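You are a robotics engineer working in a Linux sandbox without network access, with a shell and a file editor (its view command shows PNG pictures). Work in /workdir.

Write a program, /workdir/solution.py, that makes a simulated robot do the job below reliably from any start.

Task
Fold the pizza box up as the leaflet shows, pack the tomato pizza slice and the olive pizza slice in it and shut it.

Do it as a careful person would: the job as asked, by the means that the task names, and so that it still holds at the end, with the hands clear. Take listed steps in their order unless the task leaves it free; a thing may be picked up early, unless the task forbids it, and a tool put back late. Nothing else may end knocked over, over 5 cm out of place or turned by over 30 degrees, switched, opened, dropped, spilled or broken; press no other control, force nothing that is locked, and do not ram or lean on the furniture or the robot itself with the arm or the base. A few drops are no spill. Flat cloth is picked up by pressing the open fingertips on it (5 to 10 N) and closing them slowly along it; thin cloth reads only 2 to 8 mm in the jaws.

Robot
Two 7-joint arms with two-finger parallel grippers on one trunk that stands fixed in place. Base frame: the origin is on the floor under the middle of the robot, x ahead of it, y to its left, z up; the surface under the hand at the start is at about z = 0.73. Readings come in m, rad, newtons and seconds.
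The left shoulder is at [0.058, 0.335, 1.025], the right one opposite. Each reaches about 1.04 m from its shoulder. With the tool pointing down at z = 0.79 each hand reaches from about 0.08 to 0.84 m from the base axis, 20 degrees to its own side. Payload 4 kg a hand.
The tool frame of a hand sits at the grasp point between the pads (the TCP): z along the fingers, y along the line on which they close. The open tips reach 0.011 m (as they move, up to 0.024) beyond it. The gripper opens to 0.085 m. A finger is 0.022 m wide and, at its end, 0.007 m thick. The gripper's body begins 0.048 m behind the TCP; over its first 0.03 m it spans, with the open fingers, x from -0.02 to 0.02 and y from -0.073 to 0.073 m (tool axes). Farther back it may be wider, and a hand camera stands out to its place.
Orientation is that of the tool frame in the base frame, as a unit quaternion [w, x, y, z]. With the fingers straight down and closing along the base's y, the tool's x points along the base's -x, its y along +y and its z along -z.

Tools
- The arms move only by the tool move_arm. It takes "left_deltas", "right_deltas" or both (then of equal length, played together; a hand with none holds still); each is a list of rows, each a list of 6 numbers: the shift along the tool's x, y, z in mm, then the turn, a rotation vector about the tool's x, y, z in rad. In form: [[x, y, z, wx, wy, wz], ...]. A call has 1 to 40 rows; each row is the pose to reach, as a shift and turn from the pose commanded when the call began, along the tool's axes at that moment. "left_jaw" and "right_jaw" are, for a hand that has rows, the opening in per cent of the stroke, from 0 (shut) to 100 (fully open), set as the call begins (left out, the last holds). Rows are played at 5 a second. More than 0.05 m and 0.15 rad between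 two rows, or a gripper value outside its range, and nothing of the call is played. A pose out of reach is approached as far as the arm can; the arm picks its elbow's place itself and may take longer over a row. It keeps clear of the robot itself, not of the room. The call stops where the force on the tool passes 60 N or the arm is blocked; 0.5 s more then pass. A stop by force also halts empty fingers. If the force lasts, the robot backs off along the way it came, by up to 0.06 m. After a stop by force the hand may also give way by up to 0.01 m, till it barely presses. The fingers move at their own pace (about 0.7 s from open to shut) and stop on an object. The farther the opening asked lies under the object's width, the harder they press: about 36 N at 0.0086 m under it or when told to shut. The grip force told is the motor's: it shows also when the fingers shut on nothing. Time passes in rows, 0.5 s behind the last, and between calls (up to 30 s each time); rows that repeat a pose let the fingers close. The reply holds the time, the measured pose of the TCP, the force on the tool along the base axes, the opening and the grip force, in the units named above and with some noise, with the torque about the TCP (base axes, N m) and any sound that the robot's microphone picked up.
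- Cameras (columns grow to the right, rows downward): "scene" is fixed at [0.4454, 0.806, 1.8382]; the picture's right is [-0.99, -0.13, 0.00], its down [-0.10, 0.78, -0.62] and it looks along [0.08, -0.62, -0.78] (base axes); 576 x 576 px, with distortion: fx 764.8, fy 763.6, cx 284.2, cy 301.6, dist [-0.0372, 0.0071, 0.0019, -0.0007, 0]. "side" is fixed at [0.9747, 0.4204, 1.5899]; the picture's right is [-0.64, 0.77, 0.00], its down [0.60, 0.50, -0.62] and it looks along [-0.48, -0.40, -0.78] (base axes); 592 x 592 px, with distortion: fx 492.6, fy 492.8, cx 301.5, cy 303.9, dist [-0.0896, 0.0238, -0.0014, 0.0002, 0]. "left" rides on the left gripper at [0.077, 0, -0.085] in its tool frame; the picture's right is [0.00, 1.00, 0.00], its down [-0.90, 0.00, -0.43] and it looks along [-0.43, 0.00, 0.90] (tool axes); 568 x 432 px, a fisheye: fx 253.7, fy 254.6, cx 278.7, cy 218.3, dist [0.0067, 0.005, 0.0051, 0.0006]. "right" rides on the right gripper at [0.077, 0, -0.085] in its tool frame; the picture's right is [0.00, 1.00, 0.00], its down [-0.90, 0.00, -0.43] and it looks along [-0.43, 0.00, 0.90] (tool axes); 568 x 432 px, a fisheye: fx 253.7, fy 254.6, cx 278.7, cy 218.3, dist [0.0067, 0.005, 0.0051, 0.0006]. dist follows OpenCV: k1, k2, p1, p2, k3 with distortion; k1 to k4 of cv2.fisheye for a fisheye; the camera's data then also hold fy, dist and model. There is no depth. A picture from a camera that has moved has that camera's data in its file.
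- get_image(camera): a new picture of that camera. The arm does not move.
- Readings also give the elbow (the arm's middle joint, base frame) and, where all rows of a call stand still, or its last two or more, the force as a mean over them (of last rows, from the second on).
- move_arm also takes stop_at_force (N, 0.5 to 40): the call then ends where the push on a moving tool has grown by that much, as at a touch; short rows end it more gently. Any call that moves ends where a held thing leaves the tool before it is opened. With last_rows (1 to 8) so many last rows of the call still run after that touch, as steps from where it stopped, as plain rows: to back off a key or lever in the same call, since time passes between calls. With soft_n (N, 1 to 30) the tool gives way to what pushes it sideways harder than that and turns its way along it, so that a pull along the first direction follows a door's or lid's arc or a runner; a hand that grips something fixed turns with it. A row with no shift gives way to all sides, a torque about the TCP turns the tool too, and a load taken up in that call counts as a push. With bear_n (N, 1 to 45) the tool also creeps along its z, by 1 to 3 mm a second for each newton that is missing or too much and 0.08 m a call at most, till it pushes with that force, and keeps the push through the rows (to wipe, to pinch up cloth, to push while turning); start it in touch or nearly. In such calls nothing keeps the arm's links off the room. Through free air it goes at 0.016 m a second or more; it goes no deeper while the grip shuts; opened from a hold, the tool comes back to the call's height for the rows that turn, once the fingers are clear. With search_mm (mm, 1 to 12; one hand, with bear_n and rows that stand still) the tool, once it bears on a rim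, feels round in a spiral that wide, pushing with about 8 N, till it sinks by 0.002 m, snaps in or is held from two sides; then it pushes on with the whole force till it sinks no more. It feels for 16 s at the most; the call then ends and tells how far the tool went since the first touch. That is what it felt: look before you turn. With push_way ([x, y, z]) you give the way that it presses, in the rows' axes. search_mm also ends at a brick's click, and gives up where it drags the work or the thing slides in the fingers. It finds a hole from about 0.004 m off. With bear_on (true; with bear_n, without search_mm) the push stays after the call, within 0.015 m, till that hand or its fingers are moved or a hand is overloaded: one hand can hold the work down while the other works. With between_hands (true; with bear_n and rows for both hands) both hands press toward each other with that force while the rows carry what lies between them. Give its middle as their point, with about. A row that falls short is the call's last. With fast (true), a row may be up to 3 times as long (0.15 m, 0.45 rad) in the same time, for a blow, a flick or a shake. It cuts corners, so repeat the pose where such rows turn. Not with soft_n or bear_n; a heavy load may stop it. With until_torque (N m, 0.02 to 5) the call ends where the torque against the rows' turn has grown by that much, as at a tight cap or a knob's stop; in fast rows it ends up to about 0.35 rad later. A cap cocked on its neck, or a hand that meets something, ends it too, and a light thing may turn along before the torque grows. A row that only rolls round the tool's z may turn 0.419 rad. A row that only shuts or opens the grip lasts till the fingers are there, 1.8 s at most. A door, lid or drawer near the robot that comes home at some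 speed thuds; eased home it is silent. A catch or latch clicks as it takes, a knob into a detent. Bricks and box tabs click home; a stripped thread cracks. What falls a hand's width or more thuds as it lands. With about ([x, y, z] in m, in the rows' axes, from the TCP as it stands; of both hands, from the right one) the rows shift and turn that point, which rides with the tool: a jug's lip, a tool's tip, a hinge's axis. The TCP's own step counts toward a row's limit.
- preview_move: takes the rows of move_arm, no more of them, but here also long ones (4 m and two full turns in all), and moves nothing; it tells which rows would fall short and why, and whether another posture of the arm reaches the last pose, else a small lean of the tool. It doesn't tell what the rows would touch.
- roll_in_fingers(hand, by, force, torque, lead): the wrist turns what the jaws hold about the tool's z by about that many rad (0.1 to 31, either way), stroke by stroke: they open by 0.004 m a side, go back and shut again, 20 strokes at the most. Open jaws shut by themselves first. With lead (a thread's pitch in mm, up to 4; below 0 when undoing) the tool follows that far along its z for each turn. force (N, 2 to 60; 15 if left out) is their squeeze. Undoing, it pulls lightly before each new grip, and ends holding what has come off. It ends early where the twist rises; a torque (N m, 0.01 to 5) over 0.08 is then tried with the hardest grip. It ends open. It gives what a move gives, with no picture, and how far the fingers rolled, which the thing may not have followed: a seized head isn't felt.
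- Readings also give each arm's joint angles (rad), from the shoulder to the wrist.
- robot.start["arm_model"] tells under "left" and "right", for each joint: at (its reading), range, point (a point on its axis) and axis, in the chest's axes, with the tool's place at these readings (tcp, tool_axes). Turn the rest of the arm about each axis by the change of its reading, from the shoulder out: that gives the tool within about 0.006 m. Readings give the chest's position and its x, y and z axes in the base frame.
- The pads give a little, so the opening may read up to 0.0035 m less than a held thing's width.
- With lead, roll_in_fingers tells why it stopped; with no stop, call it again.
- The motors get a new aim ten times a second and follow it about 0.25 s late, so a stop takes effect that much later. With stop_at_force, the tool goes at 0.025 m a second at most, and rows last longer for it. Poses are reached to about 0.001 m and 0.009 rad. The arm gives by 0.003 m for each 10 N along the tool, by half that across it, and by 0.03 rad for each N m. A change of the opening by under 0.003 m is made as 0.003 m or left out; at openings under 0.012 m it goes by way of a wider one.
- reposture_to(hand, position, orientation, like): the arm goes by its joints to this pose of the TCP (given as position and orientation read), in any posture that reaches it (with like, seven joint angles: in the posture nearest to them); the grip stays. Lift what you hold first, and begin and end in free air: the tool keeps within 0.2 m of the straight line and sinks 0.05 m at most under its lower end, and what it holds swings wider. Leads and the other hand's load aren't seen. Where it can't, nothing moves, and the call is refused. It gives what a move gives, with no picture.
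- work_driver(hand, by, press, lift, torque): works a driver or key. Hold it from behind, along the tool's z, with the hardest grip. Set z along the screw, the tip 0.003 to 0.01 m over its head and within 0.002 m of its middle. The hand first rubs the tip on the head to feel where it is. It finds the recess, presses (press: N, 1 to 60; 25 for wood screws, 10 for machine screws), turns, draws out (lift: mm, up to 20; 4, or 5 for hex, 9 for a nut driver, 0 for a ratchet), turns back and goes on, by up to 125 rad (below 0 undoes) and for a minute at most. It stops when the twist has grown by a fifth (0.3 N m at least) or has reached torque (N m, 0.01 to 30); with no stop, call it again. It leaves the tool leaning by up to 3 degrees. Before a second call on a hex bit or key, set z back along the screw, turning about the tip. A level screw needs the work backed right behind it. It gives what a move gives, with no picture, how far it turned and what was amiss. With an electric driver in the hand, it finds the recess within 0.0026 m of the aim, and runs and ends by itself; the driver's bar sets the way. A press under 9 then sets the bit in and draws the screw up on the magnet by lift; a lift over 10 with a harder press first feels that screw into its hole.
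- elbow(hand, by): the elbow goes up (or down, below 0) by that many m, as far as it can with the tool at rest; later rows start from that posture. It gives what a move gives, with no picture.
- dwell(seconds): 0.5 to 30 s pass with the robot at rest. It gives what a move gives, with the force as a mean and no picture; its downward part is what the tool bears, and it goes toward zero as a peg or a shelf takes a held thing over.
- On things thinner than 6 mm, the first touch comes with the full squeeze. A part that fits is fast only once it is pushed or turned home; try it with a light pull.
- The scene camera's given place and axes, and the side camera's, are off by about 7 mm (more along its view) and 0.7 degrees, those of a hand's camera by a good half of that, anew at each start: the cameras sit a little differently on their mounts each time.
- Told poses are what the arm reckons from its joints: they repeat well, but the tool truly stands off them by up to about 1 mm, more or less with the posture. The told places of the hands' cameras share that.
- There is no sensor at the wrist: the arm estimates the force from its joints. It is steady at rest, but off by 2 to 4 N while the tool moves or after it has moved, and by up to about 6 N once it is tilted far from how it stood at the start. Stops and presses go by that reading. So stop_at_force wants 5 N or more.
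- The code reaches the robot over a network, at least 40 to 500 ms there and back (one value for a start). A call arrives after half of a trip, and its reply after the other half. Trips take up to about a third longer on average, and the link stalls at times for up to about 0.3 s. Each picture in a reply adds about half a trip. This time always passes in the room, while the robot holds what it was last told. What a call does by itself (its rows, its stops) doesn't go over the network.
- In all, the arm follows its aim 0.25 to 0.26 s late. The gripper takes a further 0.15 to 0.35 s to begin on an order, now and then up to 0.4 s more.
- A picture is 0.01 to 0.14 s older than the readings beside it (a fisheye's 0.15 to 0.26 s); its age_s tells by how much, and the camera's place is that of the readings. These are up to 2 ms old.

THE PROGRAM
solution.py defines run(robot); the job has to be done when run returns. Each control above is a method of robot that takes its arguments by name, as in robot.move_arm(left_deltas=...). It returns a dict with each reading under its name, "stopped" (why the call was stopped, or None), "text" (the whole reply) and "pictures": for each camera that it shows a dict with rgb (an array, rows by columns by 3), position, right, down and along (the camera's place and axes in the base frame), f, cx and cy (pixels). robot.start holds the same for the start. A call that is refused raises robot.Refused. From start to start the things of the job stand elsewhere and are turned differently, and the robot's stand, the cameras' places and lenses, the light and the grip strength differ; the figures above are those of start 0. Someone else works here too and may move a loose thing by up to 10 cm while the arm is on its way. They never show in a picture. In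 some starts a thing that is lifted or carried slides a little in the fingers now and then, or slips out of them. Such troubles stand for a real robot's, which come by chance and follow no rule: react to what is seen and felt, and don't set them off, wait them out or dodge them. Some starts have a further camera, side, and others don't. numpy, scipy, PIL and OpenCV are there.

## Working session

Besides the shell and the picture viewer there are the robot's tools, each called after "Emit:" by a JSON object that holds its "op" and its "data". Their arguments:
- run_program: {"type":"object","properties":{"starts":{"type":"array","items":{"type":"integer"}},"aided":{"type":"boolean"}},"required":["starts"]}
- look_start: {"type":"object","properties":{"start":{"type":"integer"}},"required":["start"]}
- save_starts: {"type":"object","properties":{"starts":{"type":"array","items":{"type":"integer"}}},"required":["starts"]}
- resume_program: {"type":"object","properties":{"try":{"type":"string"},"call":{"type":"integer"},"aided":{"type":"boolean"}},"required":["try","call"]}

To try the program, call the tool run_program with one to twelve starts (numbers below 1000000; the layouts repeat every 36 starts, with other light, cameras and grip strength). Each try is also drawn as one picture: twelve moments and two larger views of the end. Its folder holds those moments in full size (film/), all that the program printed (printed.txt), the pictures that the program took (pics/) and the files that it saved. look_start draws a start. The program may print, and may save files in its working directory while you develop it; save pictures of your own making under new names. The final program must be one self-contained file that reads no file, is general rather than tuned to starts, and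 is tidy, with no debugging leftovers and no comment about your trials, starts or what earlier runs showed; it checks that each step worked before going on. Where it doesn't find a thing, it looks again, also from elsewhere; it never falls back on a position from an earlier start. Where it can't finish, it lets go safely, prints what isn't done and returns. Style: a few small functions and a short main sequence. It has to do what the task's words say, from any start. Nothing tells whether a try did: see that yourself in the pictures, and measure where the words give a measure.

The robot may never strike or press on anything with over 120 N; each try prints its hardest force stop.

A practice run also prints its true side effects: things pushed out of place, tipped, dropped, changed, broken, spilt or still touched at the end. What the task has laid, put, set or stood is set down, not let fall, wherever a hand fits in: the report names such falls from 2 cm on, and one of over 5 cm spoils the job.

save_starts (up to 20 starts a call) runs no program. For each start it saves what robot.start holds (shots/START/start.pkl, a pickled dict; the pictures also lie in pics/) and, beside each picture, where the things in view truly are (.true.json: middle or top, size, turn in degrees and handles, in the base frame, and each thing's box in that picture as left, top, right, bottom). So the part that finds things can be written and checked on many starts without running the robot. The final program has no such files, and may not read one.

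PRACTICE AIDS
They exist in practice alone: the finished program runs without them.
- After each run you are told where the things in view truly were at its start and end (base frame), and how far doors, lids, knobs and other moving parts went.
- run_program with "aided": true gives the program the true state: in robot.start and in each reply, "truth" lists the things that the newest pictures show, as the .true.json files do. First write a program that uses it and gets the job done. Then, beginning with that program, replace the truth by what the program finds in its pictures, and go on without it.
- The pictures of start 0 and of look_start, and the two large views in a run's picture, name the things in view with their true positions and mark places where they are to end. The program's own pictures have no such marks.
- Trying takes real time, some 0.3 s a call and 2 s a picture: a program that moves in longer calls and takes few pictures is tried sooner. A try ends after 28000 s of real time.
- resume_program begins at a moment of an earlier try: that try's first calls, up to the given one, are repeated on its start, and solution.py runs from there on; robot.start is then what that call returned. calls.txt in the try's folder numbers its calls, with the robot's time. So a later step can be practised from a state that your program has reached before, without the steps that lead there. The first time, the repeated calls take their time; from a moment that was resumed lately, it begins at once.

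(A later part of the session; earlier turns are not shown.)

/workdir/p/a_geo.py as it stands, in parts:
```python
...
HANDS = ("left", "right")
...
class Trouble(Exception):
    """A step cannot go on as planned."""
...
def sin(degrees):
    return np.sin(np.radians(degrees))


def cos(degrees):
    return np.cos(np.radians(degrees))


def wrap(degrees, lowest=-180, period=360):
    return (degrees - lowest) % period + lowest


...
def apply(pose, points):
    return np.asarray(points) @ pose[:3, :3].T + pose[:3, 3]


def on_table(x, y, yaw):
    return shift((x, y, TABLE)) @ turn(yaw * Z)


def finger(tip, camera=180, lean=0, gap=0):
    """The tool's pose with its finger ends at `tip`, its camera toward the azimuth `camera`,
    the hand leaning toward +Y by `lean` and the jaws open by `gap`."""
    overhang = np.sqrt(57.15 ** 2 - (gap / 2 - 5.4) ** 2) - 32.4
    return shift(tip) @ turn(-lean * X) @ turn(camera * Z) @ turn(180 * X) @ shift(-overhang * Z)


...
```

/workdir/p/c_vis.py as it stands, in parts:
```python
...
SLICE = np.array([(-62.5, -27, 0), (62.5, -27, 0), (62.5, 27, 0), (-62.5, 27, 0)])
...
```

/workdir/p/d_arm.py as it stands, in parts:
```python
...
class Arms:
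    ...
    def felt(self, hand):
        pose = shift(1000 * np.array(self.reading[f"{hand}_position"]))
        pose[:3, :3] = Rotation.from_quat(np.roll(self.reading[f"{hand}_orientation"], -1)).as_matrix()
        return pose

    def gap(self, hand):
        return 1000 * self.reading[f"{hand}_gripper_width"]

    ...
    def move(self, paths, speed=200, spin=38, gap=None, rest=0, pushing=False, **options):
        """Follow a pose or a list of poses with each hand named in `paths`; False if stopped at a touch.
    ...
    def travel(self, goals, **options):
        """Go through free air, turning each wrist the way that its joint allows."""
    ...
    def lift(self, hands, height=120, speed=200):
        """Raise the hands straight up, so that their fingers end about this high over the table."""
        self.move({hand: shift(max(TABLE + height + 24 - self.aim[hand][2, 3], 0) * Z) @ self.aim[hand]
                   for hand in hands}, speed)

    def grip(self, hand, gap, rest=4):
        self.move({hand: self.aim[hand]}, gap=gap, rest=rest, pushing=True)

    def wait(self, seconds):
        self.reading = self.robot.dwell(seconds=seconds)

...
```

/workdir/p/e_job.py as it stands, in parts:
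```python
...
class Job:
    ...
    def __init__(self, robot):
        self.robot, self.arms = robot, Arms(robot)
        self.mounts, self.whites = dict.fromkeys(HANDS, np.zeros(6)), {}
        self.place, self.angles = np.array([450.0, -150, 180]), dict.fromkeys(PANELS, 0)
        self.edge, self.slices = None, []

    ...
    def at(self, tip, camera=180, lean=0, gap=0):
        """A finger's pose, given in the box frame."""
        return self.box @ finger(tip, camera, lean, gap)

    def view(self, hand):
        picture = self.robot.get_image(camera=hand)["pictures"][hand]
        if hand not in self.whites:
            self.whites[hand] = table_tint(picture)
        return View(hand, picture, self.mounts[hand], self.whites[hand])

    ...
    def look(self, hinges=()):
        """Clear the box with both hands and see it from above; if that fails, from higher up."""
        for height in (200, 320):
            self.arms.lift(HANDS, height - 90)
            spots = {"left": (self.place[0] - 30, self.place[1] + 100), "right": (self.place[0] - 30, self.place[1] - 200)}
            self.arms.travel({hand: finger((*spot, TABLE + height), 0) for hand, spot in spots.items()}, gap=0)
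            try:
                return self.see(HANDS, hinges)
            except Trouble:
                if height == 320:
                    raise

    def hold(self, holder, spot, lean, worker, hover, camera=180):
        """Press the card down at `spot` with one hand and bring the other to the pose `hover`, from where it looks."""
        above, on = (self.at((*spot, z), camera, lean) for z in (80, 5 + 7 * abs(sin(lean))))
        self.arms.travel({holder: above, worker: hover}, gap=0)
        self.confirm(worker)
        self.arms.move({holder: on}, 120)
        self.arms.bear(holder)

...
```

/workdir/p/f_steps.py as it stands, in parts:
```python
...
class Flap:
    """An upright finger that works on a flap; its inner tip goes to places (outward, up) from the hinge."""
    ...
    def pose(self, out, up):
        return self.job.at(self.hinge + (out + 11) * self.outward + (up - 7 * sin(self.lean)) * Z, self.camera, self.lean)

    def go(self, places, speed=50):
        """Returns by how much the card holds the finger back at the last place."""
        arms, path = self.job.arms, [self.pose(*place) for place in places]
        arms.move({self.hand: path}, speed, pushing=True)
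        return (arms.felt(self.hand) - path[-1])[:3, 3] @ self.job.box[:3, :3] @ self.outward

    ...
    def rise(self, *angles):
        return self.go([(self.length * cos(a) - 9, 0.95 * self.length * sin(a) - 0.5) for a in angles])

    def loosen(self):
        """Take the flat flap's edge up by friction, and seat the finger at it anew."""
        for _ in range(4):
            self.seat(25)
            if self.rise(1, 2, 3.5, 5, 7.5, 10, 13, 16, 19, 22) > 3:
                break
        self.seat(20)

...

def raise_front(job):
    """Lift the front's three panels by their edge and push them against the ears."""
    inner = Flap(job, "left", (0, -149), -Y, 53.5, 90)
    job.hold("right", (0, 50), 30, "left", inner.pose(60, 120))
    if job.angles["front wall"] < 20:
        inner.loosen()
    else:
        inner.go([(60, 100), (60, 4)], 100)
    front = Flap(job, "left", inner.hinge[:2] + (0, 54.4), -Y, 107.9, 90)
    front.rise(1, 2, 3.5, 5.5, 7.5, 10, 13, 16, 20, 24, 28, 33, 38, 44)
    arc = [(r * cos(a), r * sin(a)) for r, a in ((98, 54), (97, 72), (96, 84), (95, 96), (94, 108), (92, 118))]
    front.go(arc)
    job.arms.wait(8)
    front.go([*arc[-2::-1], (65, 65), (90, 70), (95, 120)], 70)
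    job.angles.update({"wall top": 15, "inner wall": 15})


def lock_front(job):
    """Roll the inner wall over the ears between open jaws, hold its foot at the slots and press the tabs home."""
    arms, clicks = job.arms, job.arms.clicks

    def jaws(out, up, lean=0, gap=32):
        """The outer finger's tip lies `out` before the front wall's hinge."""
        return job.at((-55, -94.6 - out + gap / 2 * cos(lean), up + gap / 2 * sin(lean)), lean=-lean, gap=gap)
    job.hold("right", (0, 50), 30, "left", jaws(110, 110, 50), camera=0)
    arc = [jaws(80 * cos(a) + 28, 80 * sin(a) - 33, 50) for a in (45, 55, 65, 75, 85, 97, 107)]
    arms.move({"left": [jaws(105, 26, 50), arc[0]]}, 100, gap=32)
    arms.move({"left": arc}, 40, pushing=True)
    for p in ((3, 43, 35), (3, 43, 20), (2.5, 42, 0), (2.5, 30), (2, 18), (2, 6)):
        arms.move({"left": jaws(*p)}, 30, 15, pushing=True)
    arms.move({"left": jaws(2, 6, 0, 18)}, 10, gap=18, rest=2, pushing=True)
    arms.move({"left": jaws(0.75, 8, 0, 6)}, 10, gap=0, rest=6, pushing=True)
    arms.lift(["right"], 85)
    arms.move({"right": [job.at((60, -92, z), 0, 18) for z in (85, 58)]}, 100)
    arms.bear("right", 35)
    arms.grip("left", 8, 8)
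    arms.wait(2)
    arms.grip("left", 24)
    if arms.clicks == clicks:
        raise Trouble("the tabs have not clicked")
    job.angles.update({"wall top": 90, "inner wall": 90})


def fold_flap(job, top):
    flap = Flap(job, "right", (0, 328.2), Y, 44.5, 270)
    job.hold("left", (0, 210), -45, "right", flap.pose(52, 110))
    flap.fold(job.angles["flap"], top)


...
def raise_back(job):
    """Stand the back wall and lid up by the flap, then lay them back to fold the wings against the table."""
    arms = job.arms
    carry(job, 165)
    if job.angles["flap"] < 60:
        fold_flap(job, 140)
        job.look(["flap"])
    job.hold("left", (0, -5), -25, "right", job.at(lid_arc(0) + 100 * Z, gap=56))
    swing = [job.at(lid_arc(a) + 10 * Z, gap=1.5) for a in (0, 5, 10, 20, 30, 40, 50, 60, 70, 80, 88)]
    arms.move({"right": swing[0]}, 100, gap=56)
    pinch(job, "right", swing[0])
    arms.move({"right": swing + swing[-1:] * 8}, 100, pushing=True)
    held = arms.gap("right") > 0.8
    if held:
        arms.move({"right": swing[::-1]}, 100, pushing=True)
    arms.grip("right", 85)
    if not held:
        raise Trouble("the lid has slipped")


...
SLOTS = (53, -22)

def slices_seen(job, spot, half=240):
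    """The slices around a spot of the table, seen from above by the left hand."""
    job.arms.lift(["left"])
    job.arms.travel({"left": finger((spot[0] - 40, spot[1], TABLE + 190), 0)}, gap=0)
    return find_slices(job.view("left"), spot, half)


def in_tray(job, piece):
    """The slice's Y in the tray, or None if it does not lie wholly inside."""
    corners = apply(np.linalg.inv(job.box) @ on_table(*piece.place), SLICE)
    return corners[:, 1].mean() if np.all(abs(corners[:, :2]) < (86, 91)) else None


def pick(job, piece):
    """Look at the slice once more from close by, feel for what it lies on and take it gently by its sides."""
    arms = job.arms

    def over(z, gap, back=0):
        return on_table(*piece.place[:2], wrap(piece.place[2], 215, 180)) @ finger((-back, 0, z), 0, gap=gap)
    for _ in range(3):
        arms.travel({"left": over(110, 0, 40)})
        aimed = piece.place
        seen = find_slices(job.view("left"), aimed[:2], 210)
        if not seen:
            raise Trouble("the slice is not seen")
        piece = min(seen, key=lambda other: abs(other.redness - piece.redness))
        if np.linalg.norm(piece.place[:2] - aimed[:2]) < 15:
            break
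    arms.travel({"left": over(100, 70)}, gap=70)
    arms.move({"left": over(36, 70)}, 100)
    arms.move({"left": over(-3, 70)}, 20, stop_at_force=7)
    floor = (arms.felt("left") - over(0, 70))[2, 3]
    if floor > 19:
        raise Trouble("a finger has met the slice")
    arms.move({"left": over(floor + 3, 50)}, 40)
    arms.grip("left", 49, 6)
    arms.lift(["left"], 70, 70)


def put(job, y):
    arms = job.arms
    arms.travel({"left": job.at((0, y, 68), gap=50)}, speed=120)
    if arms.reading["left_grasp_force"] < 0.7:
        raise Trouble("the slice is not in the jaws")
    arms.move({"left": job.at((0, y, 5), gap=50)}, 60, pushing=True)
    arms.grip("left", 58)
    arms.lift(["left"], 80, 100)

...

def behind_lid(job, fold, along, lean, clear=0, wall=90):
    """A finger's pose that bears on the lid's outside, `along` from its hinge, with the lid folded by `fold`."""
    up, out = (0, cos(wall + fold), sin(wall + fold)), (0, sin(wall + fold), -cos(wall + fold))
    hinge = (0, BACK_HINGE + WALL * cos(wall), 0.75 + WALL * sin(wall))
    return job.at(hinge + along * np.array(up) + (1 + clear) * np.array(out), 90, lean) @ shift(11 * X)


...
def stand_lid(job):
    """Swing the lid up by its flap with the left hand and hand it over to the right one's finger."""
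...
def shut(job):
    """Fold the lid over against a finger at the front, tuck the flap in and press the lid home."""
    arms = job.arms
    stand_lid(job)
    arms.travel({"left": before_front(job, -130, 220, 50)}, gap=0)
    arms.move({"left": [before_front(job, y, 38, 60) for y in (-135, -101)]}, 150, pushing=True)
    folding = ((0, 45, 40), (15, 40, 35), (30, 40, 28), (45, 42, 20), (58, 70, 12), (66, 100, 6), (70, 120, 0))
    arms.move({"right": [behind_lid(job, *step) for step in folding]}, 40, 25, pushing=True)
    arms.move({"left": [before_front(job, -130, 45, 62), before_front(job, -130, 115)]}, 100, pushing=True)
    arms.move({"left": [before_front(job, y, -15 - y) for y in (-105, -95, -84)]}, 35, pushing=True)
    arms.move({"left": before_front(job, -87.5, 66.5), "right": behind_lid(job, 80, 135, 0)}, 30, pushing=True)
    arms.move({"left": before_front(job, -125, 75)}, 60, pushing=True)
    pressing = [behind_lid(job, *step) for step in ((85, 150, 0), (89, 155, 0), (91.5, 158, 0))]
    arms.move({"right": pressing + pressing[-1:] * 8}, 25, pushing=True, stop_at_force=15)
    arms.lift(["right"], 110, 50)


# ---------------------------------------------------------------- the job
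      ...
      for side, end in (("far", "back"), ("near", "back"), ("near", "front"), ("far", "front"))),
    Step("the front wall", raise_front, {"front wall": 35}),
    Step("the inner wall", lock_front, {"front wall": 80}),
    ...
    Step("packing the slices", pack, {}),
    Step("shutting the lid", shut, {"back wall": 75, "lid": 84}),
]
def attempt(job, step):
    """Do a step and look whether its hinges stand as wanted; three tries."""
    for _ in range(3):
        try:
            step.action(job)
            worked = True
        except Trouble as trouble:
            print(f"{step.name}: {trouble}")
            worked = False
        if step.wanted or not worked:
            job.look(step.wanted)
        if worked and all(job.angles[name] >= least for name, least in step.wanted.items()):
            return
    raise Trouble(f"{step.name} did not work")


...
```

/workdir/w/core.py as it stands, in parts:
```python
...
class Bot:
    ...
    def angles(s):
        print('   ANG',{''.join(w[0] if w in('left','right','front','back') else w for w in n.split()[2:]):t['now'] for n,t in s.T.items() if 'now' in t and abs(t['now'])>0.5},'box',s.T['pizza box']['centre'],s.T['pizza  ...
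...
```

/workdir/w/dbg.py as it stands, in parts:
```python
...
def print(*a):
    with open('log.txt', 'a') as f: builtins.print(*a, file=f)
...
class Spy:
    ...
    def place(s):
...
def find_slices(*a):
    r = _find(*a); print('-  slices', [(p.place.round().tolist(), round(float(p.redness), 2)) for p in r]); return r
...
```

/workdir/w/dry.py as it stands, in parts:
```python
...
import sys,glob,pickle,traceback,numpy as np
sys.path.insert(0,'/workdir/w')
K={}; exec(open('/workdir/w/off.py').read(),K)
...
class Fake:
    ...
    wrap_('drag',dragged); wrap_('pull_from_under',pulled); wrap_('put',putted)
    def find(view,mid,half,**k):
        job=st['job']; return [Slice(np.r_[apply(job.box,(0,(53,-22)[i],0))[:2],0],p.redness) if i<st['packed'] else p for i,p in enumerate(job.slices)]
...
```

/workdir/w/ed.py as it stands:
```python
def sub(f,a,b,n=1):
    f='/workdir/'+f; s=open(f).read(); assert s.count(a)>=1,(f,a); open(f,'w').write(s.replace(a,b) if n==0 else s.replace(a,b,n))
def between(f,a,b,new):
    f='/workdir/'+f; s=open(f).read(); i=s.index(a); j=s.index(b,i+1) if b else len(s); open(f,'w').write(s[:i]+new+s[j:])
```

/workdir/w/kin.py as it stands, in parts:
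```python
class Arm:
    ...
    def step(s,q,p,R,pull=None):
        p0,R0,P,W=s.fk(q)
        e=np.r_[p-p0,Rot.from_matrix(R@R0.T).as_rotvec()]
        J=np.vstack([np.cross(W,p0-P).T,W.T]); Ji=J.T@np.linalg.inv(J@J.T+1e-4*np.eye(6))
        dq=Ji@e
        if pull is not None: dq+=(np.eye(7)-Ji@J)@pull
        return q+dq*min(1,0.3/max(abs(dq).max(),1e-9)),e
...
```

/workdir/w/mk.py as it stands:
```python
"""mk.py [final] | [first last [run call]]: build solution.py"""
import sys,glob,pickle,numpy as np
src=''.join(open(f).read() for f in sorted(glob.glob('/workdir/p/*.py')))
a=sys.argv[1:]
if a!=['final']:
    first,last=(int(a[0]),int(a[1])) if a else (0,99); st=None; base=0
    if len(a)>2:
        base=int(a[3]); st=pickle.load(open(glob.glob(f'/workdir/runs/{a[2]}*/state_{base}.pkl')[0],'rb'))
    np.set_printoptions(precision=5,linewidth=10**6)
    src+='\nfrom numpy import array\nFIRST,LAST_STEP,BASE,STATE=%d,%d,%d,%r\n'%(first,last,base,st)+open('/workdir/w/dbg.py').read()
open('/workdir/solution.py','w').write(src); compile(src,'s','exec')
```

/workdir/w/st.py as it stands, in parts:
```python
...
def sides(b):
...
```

```bash
cd /workdir; cat > /tmp/e1.py <<'EOF'
import sys; sys.path.insert(0,'/workdir/w')
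from ed import *
F='p/f_steps.py'
between(F,'def raise_front(job):','def lock_front(job):','''def raise_front(job):
    """Lift the front's three panels by their edge, stand the wall against the ears and crease its top."""
    inner = Flap(job, "left", (0, -149), -Y, 53.5, 90)
    job.hold("right", (0, 50), 30, "left", inner.pose(60, 120))
    if job.angles["front wall"] < 20:
        inner.loosen()
    else:
        inner.go([(60, 100), (60, 4)], 100)
    front = Flap(job, "left", inner.hinge[:2] + (0, 54.4), -Y, 107.9, 90)
    front.rise(1, 2, 3.5, 5.5, 7.5, 10, 13, 16, 20, 24, 28, 33, 38, 44)
    arc = [(r * cos(a), r * sin(a)) for r, a in ((98, 54), (96, 72), (92, 88))]
    arc += [(3.6 + 43 * cos(a), 52 + 43 * sin(a)) for a in (135, 150, 165, 180)] + [(-36, 42)]
    front.go(arc)
    job.arms.wait(8)
    front.go([*arc[-2::-1], (75, 80), (80, 120)], 70)
    job.angles.update({"front wall": 45, "wall top": 33, "inner wall": 33})


''')
sub(F,'''    arms.grip("left", 24)
    if arms.clicks''','''    arms.grip("left", 24)
    arms.move({"right": [job.at((60, y, z), 0, 18) for y, z in ((-90, 75), (-20, 120))]})
    if arms.clicks''')
sub(F,'{"front wall": 35}','{"front wall": 28}')
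between(F,'def slices_seen(job','def behind_lid(','''def in_tray(job, piece):
    """The slice's Y in the tray, or None if it does not lie wholly inside."""
    corners = apply(np.linalg.inv(job.box) @ on_table(*piece.place), SLICE)
    return corners[:, 1].mean() if np.all(abs(corners[:, :2]) < (86, 91)) else None


def slices_seen(job, spot, height=190, yaw=0):
    """The slices around a spot of the table, seen from above by the left hand: the Ys of the packed, and the loose."""
    job.arms.lift(["left"], 100)
    job.arms.travel({"left": on_table(*spot, yaw) @ finger((-40, 0, height), 0)}, gap=0)
    pieces = {in_tray(job, piece) or index: piece for index, piece in enumerate([])}
    seen = find_slices(job.view("left"), spot, 230)
    return [in_tray(job, piece) for piece in seen if in_tray(job, piece) is not None], \\
        [piece for piece in seen if in_tray(job, piece) is None]


def pick(job, piece):
    """Look at the slice once more from close by, feel for what it lies on and take it gently by its sides."""
    arms = job.arms

    def over(z, gap):
        return on_table(*piece.place[:2], wrap(piece.place[2], 215, 180)) @ finger((0, 0, z), 0, gap=gap)
    for _ in range(3):
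        aimed = piece.place
        loose = slices_seen(job, aimed[:2], 110, wrap(aimed[2], 215, 180))[1]
        if not loose:
            raise Trouble("the slice is not seen")
        piece = max(loose, key=lambda other: other.redness)
        if np.linalg.norm(piece.place[:2] - aimed[:2]) < 15:
            break
    arms.travel({"left": over(100, 70)}, gap=70)
    arms.move({"left": over(36, 70)}, 100)
    arms.move({"left": over(-3, 70)}, 20, stop_at_force=7)
    floor = (arms.felt("left") - over(0, 70))[2, 3]
    if floor > 19:
        raise Trouble("a finger has met the slice")
    arms.move({"left": over(floor + 3, 50)}, 40)
    arms.grip("left", 48, 6)
    arms.lift(["left"], 70, 70)


def put(job, y):
    arms = job.arms
    arms.travel({"left": job.at((0, y, 68), gap=50)}, speed=120)
    if arms.reading["left_grasp_force"] < 0.7:
        arms.grip("left", 44)
        if arms.reading["left_grasp_force"] < 0.7:
            raise Trouble("the slice is not in the jaws")
    arms.move({"left": job.at((0, y, 5), gap=50)}, 25, pushing=True, stop_at_force=8)
    arms.grip("left", 58)
    arms.lift(["left"], 80, 100)


def pack(job):
    """Put the slices in the tray, the redder one first, until both are seen lying there."""
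    x, y = job.place[:2]
    spots = [(x + 90, job.board + 100), (x + 20, y + 130), (x + 190, job.board + 170), (x + 20, job.board + 200)]
    for _ in range(6):
        packed = slices_seen(job, (x, y))[0]
        if len(packed) == 2:
            return
        for spot in spots:
            loose = slices_seen(job, spot)[1]
            if len(loose) >= 2 - len(packed):
                break
        if not loose:
            break
        pick(job, max(loose, key=lambda piece: piece.redness))
        put(job, max(SLOTS, key=lambda slot: abs(slot - packed[0])) if packed else SLOTS[0])
    raise Trouble("a slice is not in the tray")


''')
sub(F,'''    pieces = {in_tray(job, piece) or index: piece for index, piece in enumerate([])}
''','')
sub(F,'''    arms = job.arms
    stand_lid(job)
''','''    arms, job.clearance = job.arms, 320
    stand_lid(job)
''')
sub(F,'''    arms.lift(["right"], 110, 50)
''','''    arms.lift(["right"], 110, 50)
    job.angles.update({"back wall": 90, "lid": 90})
''')
sub(F,'{"back wall": 75, "lid": 84}','{"lid": 84, "back wall": 75}')
sub(F,'''            print(f"{step.name}: {trouble}")
''','''            print(f"{step.name}: {trouble}")
            job.arms.let_go()
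''')
sub('p/d_arm.py','''    def wait(self''','''    def let_go(self):
        for hand in HANDS:
            if self.gap(hand) > 0.8:
                self.grip(hand, min(self.gap(hand) + 20, 85))

    def wait(self''')
E='p/e_job.py'
sub(E,'self.edge, self.slices = None, []','self.edge, self.slices, self.clearance = None, [], 200')
sub(E,'for height in (200, 320):','for height in (self.clearance, 330):')
sub(E,'if height == 320:','if height == 330:')
sub('w/dry.py',"def find(view,mid,half,**k):","def find(view,mid,half=0,**k):")
EOF
python3 /tmp/e1.py; python3 w/dry.py 4 19 28 17; python3 w/mk.py
```

```text
layout 4 calls 232 t 549 edge 176 board 161 [310 -10 180]
    fold_ear.hold {'gap': 48.79, 'miss': 0.0, 'lim': 0.17, 'ymin': -0.49, 'xmax': 0.58}
    fold_ear.sweep {'gap': 29.32, 'miss': 0.0, 'lim': 0.35, 'ymin': -0.3, 'xmax': 0.58}
    lock_front {'gap': 10.88, 'miss': 0.0, 'lim': 0.2, 'ymin': -0.2, 'xmax': 0.51}
    lock_front.bear {'gap': 10.88, 'miss': 0.0, 'lim': 0.3, 'ymin': -0.12, 'xmax': 0.35}
    lock_front.grip {'gap': 10.88, 'miss': 0.0, 'lim': 0.82, 'ymin': -0.07, 'xmax': 0.51}
    fold_flap.fold {'gap': 8.55, 'miss': 0.0, 'lim': 0.06, 'ymin': -0.46, 'xmax': 0.37}
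layout 19 calls 238 t 561 edge 176 board 8 [ 310. -127.  180.]
    fold_ear.hold {'gap': 61.15, 'miss': 0.09, 'lim': 0.26, 'ymin': -0.64, 'xmax': 0.58}
    fold_ear.sweep {'gap': 29.32, 'miss': 0.0, 'lim': 0.23, 'ymin': -0.45, 'xmax': 0.58}
    lock_front {'gap': 10.88, 'miss': 0.0, 'lim': 0.07, 'ymin': -0.35, 'xmax': 0.51}
    lock_front.bear {'gap': 10.88, 'miss': 0.0, 'lim': 0.07, 'ymin': -0.27, 'xmax': 0.35}
    lock_front.grip {'gap': 10.88, 'miss': 0.0, 'lim': 1.11, 'ymin': -0.23, 'xmax': 0.51}
    fold_flap.fold {'gap': 8.55, 'miss': 0.0, 'lim': 0.12, 'ymin': -0.57, 'xmax': 0.37}
layout 28 calls 232 t 552 edge 226 board -40 [ 341. -175.  180.]
    lock_front {'gap': 10.88, 'miss': 0.0, 'lim': 0.16, 'ymin': -0.4, 'xmax': 0.56}
    lock_front.bear {'gap': 10.88, 'miss': 0.0, 'lim': 0.16, 'ymin': -0.32, 'xmax': 0.4}
    lock_front.grip {'gap': 10.88, 'miss': 0.0, 'lim': 0.83, 'ymin': -0.27, 'xmax': 0.56}
    fold_flap.fold {'gap': 8.55, 'miss': 0.0, 'lim': 0.25, 'ymin': -0.62, 'xmax': 0.4}
layout 17 calls 232 t 548 edge 326 board 209 [441. -10. 180.]
    lock_front {'gap': 10.88, 'miss': 0.0, 'lim': 0.17, 'ymin': -0.15, 'xmax': 0.66}
    lock_front.bear {'gap': 10.88, 'miss': 0.0, 'lim': 0.69, 'ymin': -0.07, 'xmax': 0.5}
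    lock_front.grip {'gap': 10.88, 'miss': 0.0, 'lim': 1.17, 'ymin': -0.03, 'xmax': 0.66}
    fold_flap.fold {'gap': 8.55, 'miss': 0.0, 'lim': 0.46, 'ymin': -0.46, 'xmax': 0.51}
```

```bash
cd /workdir; python3 - <<'EOF'
import sys; sys.path.insert(0,'/workdir/w')
from ed import *
sub('p/f_steps.py','''job.hold("left", (0, 210), -45, "right", flap.pose(52, 110))''','''job.hold("left", (0, 195), -45, "right", flap.pose(52, 110))''')
EOF
python3 w/mk.py
```

```text
(no output)
```

Emit:
{"op": "run_program", "data": {"starts": [55,64,89,63], "aided": true}}

```text
start 55: the program ran to its end; ended at 295 s after 137 calls; force stops 4, the hardest at 62 N; side effects: none; picture: runs/048_start55/film.png
truly, at the start (base frame, m): pizza box middle [0.417, -0.125, 0.731], turned 165.0 degrees; tomato pizza slice middle [0.478, 0.149, 0.751], turned -53.0 degrees; pizza box inside top [0.417, -0.126, 0.732], turned 165.0 degrees; olive pizza slice middle [0.412, 0.095, 0.752], turned -48.0 degrees; bottle pump middle [0.501, 0.47, 0.796], turned 0.0 degrees; serving board middle [0.445, 0.122, 0.737], turned -141.0 degrees; pizza box back wall middle [0.386, -0.242, 0.731], turned to 0.0 degrees (shut 90.0, open 0.0); pizza box left side middle [0.53, -0.156, 0.731], turned to -0.0 degrees (shut 90.0, open 0.0); pizza box left back ear middle [0.498, -0.271, 0.731], turned to 0.0 degrees (shut 90.0, open 0.0); palm brush middle [0.58, 0.475, 0.774], turned 90.0 degrees; pizza box leaflet middle [0.692, -0.134, 0.863], turned -86.0 degrees; pizza box right side middle [0.304, -0.094, 0.731], turned to 0.0 degrees (shut 90.0, open 0.0); pizza box right back ear middle [0.273, -0.21, 0.731], turned to 0.0 degrees (shut 90.0, open 0.0); pizza box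 inner wall middle [0.463, 0.046, 0.731], turned to 0.0 degrees (shut 90.0, open 0.0); pizza box front wall middle [0.449, -0.009, 0.731], turned to -0.1 degrees (shut 90.0, open 0.0); pizza box wall top middle [0.456, 0.019, 0.731], turned to 0.0 degrees (shut 90.0, open 0.0)
truly, at the end (base frame, m): pizza box middle [0.438, -0.236, 0.731], turned 160.0 degrees; tomato pizza slice middle [0.478, 0.149, 0.75], turned -53.0 degrees; pizza box inside top [0.438, -0.237, 0.732], turned 160.0 degrees; olive pizza slice middle [0.412, 0.095, 0.75], turned -48.0 degrees; pizza box right front ear middle [0.383, -0.086, 0.754], turned to -12.6 degrees (shut 90.0, open 0.0); pizza box right side middle [0.347, -0.202, 0.757], turned to 76.8 degrees (shut 90.0, open 0.0); pizza box left back ear middle [0.465, -0.345, 0.757], turned to 86.6 degrees (shut 90.0, open 0.0); pizza box lid middle [0.356, -0.458, 0.731], turned to 0.9 degrees (shut 90.0, open 0.0); pizza box left lid wing middle [0.456, -0.5, 0.732], turned to 1.4 degrees (shut 90.0, open 0.0); pizza box front wall middle [0.48, -0.122, 0.731], turned to 0.5 degrees (shut 90.0, open 0.0); pizza box back wall middle [0.396, -0.349, 0.731], turned to -1.2 degrees (shut 90.0, open 0.0); pizza box wall top middle [0.49, -0.096, 0.731], turned to 0.1 degrees (shut 90.0, open 0.0); pizza box right back ear middle [0.34, -0.298, 0.763], turned to 88.7 degrees (shut 90.0, open 0.0); pizza box inner wall middle [0.5, -0.07, 0.731], turned to -0.0 degrees (shut 90.0, open 0.0); pizza box left front ear middle [0.574, -0.158, 0.757], turned to -20.6 degrees (shut 90.0, open 0.0); pizza box left side middle [0.523, -0.267, 0.758], turned to 90.8 degrees (shut 90.0, open 0.0)
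truly, parts that move: pizza box back wall turns from 90 (shut) to 0 (open) degrees: 0 at the start, -4 to 7.5 on the way, -1.2 at the end; pizza box left side turns from 90 (shut) to 0 (open) degrees: -0 at the start, -0 to 156.1 on the way, 90.8 at the end; pizza box left back ear turns from 90 (shut) to 0 (open) degrees: 0 at the start, -54.4 to 158 on the way, 86.6 at the end; pizza box right side turns from 90 (shut) to 0 (open) degrees: 0 at the start, 0 to 156.1 on the way, 76.8 at the end; pizza box right back ear turns from 90 (shut) to 0 (open) degrees: 0 at the start, -54.3 to 158.4 on the way, 88.7 at the end; pizza box inner wall turns from 90 (shut) to 0 (open) degrees: 0 at the start, -0.1 to 0.1 on the way, -0 at the end; pizza box front wall turns from 90 (shut) to 0 (open) degrees: -0.1 at the start, -0.2 to 0.9 on the way, 0.5 at the end; pizza box wall top turns from 90 (shut) to 0 (open) degrees: 0 at the start, 0 to 0.3 on the way, 0.1 at the end

start 64: the program ran to its end; ended at 238 s after 117 calls; force stops 0; side effects: none; picture: runs/048_start64/film.png
truly, at the start (base frame, m): pizza box middle [0.401, -0.299, 0.731], turned -173.0 degrees; tomato pizza slice middle [0.401, 0.097, 0.75], turned 55.0 degrees; pizza box inside top [0.401, -0.3, 0.732], turned -173.0 degrees; olive pizza slice middle [0.473, 0.05, 0.75], turned 60.0 degrees; pizza box left back ear middle [0.532, -0.403, 0.731], turned to 0.0 degrees (shut 90.0, open 0.0); pizza box back wall middle [0.416, -0.418, 0.731], turned to -0.0 degrees (shut 90.0, open 0.0); pizza box left side middle [0.517, -0.284, 0.731], turned to 0.0 degrees (shut 90.0, open 0.0); pizza box leaflet middle [0.724, -0.328, 0.863], turned -103.0 degrees; serving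 board middle [0.437, 0.073, 0.736], turned -33.0 degrees; pizza box left lid wing middle [0.539, -0.524, 0.731], turned to 0.0 degrees (shut 90.0, open 0.0); pizza box lid middle [0.431, -0.534, 0.731], turned to 0.0 degrees (shut 90.0, open 0.0); pizza box inner wall middle [0.378, -0.123, 0.731], turned to -0.0 degrees (shut 90.0, open 0.0); pizza box right back ear middle [0.3, -0.433, 0.731], turned to 0.0 degrees (shut 90.0, open 0.0); pizza box wall top middle [0.382, -0.151, 0.731], turned to -0.0 degrees (shut 90.0, open 0.0); pizza box right side middle [0.285, -0.314, 0.731], turned to 0.0 degrees (shut 90.0, open 0.0); pizza box left front ear middle [0.501, -0.163, 0.731], turned to -0.0 degrees (shut 90.0, open 0.0)
truly, at the end (base frame, m): pizza box middle [0.418, -0.303, 0.732], turned -180.0 degrees; tomato pizza slice middle [0.401, 0.097, 0.75], turned 55.0 degrees; pizza box inside top [0.418, -0.304, 0.733], turned -180.0 degrees; olive pizza slice middle [0.473, 0.05, 0.75], turned 60.0 degrees; pizza box right front ear middle [0.313, -0.186, 0.758], turned to -32.6 degrees (shut 90.0, open 0.0); pizza box right back ear middle [0.331, -0.423, 0.758], turned to 3.4 degrees (shut 90.0, open 0.0); pizza box front wall middle [0.418, -0.182, 0.731], turned to 0.7 degrees (shut 90.0, open 0.0); pizza box right side middle [0.329, -0.303, 0.758], turned to 94.0 degrees (shut 90.0, open 0.0); pizza box lid middle [0.419, -0.541, 0.731], turned to 1.5 degrees (shut 90.0, open 0.0); pizza box wall top middle [0.417, -0.154, 0.731], turned to 0.4 degrees (shut 90.0, open 0.0); pizza box inner wall middle [0.417, -0.126, 0.732], turned to -0.0 degrees (shut 90.0, open 0.0); pizza box right lid wing middle [0.31, -0.545, 0.731], turned to 1.1 degrees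 (shut 90.0, open 0.0); pizza box back wall middle [0.418, -0.424, 0.732], turned to -1.9 degrees (shut 90.0, open 0.0); pizza box left front ear middle [0.523, -0.186, 0.758], turned to -34.7 degrees (shut 90.0, open 0.0); pizza box left side middle [0.507, -0.303, 0.758], turned to 94.3 degrees (shut 90.0, open 0.0); pizza box left back ear middle [0.522, -0.418, 0.759], turned to -32.1 degrees (shut 90.0, open 0.0)
truly, parts that move: pizza box left back ear turns from 90 (shut) to 0 (open) degrees: 0 at the start, -64 to 0.1 on the way, -32.1 at the end; pizza box back wall turns from 90 (shut) to 0 (open) degrees: -0 at the start, -2.1 to 4.6 on the way, -1.9 at the end; pizza box left side turns from 90 (shut) to 0 (open) degrees: 0 at the start, 0 to 159 on the way, 94.3 at the end; pizza box left lid wing turns from 90 (shut) to 0 (open) degrees: 0 at the start, 0 to 1 on the way, 1 at the end; pizza box lid turns from 90 (shut) to 0 (open) degrees: 0 at the start, -0.3 to 1.7 on the way, 1.5 at the end; pizza box inner wall turns from 90 (shut) to 0 (open) degrees: -0 at the start, -0 to -0 on the way, -0 at the end; pizza box right back ear turns from 90 (shut) to 0 (open) degrees: 0 at the start, -61.5 to 3.7 on the way, 3.4 at the end; pizza box wall top turns from 90 (shut) to 0 (open) degrees: -0 at the start, -0 to 0.5 on the way, 0.4 at the end

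start 89: the program ran to its end; ended at 204 s after 106 calls; force stops 3, the hardest at 69 N; side effects: none; picture: runs/048_start89/film.png
truly, at the start (base frame, m): pizza box middle [0.572, -0.018, 0.731], turned -153.0 degrees; tomato pizza slice middle [0.582, 0.353, 0.75], turned 4.0 degrees; pizza box inside top [0.572, -0.019, 0.732], turned -153.0 degrees; olive pizza slice middle [0.591, 0.268, 0.75], turned 9.0 degrees; serving board middle [0.586, 0.31, 0.736], turned -84.0 degrees; bottle pump middle [0.651, 0.62, 0.796], turned 0.0 degrees; pizza box right back ear middle [0.522, -0.178, 0.731], turned to 0.0 degrees (shut 90.0, open 0.0); pizza box right side middle [0.467, -0.072, 0.731], turned to 0.0 degrees (shut 90.0, open 0.0); pizza box back wall middle [0.627, -0.126, 0.731], turned to -0.0 degrees (shut 90.0, open 0.0); pizza box right lid wing middle [0.585, -0.283, 0.731], turned to 0.0 degrees (shut 90.0, open 0.0); pizza box lid middle [0.68, -0.23, 0.731], turned to 0.0 degrees (shut 90.0, open 0.0); pizza box inner wall middle [0.491, 0.139, 0.731], turned to -0.0 degrees (shut 90.0, open 0.0); pizza box right front ear middle [0.412, 0.037, 0.731], turned to -0.0 degrees (shut 90.0, open 0.0); pizza box left back ear middle [0.73, -0.072, 0.731], turned to 0.0 degrees (shut 90.0, open 0.0); palm brush middle [0.73, 0.625, 0.774], turned 90.0 degrees; pizza box front wall middle [0.517, 0.089, 0.731], turned to -0.0 degrees (shut 90.0, open 0.0)
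truly, at the end (base frame, m): pizza box middle [0.503, -0.058, 0.731], turned 179.0 degrees; tomato pizza slice middle [0.582, 0.353, 0.75], turned 4.0 degrees; pizza box inside top [0.503, -0.059, 0.732], turned 179.0 degrees; olive pizza slice middle [0.591, 0.268, 0.75], turned 9.0 degrees; pizza box right front ear middle [0.399, 0.063, 0.755], turned to -21.9 degrees (shut 90.0, open 0.0); pizza box right back ear middle [0.435, -0.152, 0.761], turned to 82.8 degrees (shut 90.0, open 0.0); pizza box lid middle [0.501, -0.295, 0.731], turned to -0.0 degrees (shut 90.0, open 0.0); pizza box front wall middle [0.505, 0.063, 0.731], turned to 0.1 degrees (shut 90.0, open 0.0); pizza box right side middle [0.408, -0.056, 0.757], turned to 81.2 degrees (shut 90.0, open 0.0); pizza box wall top middle [0.505, 0.092, 0.731], turned to 0.0 degrees (shut 90.0, open 0.0); pizza box back wall middle [0.502, -0.178, 0.731], turned to 0.0 degrees (shut 90.0, open 0.0); pizza box right lid wing middle [0.392, -0.298, 0.731], turned to 0.2 degrees (shut 90.0, open 0.0); pizza box left back ear middle [0.568, -0.154, 0.759], turned to 81.8 degrees (shut 90.0, open 0.0); pizza box inner wall middle [0.506, 0.12, 0.731], turned to 0.0 degrees (shut 90.0, open 0.0); pizza box left front ear middle [0.608, 0.061, 0.756], turned to -20.4 degrees (shut 90.0, open 0.0); pizza box left side middle [0.597, -0.059, 0.757], turned to 85.3 degrees (shut 90.0, open 0.0)
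truly, parts that move: pizza box right back ear turns from 90 (shut) to 0 (open) degrees: 0 at the start, -53.2 to 151 on the way, 82.8 at the end; pizza box right side turns from 90 (shut) to 0 (open) degrees: 0 at the start, 0 to 155.8 on the way, 81.2 at the end; pizza box back wall turns from 90 (shut) to 0 (open) degrees: -0 at the start, -0.1 to 0.2 on the way, 0 at the end; pizza box right lid wing turns from 90 (shut) to 0 (open) degrees: 0 at the start, -0.2 to 0.2 on the way, 0.2 at the end; pizza box lid turns from 90 (shut) to 0 (open) degrees: 0 at the start, -0.1 to 0.1 on the way, -0 at the end; pizza box inner wall turns from 90 (shut) to 0 (open) degrees: -0 at the start, -0 to -0 on the way, 0 at the end; pizza box right front ear turns from 90 (shut) to 0 (open) degrees: -0 at the start, -53.3 to 0.1 on the way, -21.9 at the end; pizza box left back ear turns from 90 (shut) to 0 (open) degrees: 0 at the start, -43.4 to 149.6 on the way, 81.8 at the end

start 63: the program ran to its end; ended at 56 s after 27 calls; force stops 0; side effects: none; picture: runs/048_start63/film.png
truly, at the start (base frame, m): pizza box middle [0.493, -0.16, 0.731], turned 39.0 degrees; tomato pizza slice middle [0.411, 0.23, 0.75], turned 179.0 degrees; pizza box inside top [0.493, -0.159, 0.732], turned 39.0 degrees; olive pizza slice middle [0.41, 0.316, 0.75], turned -176.0 degrees; pizza box front wall middle [0.569, -0.255, 0.731], turned to -0.0 degrees (shut 90.0, open 0.0); pizza box left side middle [0.402, -0.234, 0.731], turned to 0.0 degrees (shut 90.0, open 0.0); pizza box left front ear middle [0.478, -0.328, 0.731], turned to -0.0 degrees (shut 90.0, open 0.0); pizza box wall top middle [0.586, -0.277, 0.731], turned to -0.0 degrees (shut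 90.0, open 0.0); pizza box inner wall middle [0.604, -0.299, 0.731], turned to -0.0 degrees (shut 90.0, open 0.0); pizza box right side middle [0.585, -0.087, 0.731], turned to -0.0 degrees (shut 90.0, open 0.0); pizza box right front ear middle [0.66, -0.182, 0.731], turned to -0.0 degrees (shut 90.0, open 0.0); pizza box back wall middle [0.418, -0.066, 0.731], turned to -0.0 degrees (shut 90.0, open 0.0); pizza box left back ear middle [0.327, -0.14, 0.731], turned to 0.0 degrees (shut 90.0, open 0.0); serving board middle [0.411, 0.273, 0.736], turned 91.0 degrees; pizza box right back ear middle [0.51, 0.006, 0.731], turned to 0.0 degrees (shut 90.0, open 0.0); pizza box right lid wing middle [0.427, 0.096, 0.731], turned to 0.0 degrees (shut 90.0, open 0.0)
truly, at the end (base frame, m): pizza box middle [0.576, -0.277, 0.731], turned 73.0 degrees; tomato pizza slice middle [0.411, 0.23, 0.75], turned 179.0 degrees; pizza box inside top [0.575, -0.276, 0.732], turned 73.0 degrees; olive pizza slice middle [0.41, 0.316, 0.75], turned -176.0 degrees; pizza box back wall middle [0.461, -0.241, 0.731], turned to -0.0 degrees (shut 90.0, open 0.0); pizza box right back ear middle [0.496, -0.13, 0.731], turned to 0.1 degrees (shut 90.0, open 0.0); pizza box right side middle [0.61, -0.165, 0.731], turned to 0.0 degrees (shut 90.0, open 0.0); pizza box left side middle [0.541, -0.389, 0.731], turned to -0.0 degrees (shut 90.0, open 0.0); pizza box lid middle [0.349, -0.207, 0.731], turned to 0.0 degrees (shut 90.0, open 0.0); pizza box left back ear middle [0.427, -0.353, 0.731], turned to 0.4 degrees (shut 90.0, open 0.0); pizza box right lid wing middle [0.377, -0.102, 0.731], turned to 0.3 degrees (shut 90.0, open 0.0); pizza box left front ear middle [0.658, -0.424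, 0.731], turned to 0.1 degrees (shut 90.0, open 0.0); pizza box left lid wing middle [0.313, -0.309, 0.731], turned to 0.1 degrees (shut 90.0, open 0.0); pizza box front wall middle [0.691, -0.312, 0.731], turned to 0.0 degrees (shut 90.0, open 0.0); pizza box right front ear middle [0.726, -0.201, 0.731], turned to 0.1 degrees (shut 90.0, open 0.0); pizza box wall top middle [0.718, -0.321, 0.731], turned to -0.0 degrees (shut 90.0, open 0.0)
truly, parts that move: pizza box front wall turns from 90 (shut) to 0 (open) degrees: -0 at the start, -0 to -0 on the way, 0 at the end; pizza box left side turns from 90 (shut) to 0 (open) degrees: 0 at the start, 0 to 0 on the way, -0 at the end; pizza box left front ear turns from 90 (shut) to 0 (open) degrees: -0 at the start, -0 to 0.1 on the way, 0.1 at the end; pizza box wall top turns from 90 (shut) to 0 (open) degrees: -0 at the start, -0 to -0 on the way, -0 at the end; pizza box inner wall turns from 90 (shut) to 0 (open) degrees: -0 at the start, -0 to -0 on the way, -0 at the end; pizza box right side turns from 90 (shut) to 0 (open) degrees: -0 at the start, -0 to 0.1 on the way, 0 at the end; pizza box right front ear turns from 90 (shut) to 0 (open) degrees: -0 at the start, -0 to 0.1 on the way, 0.1 at the end; pizza box back wall turns from 90 (shut) to 0 (open) degrees: -0 at the start, -0 to -0 on the way, -0 at the end
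```

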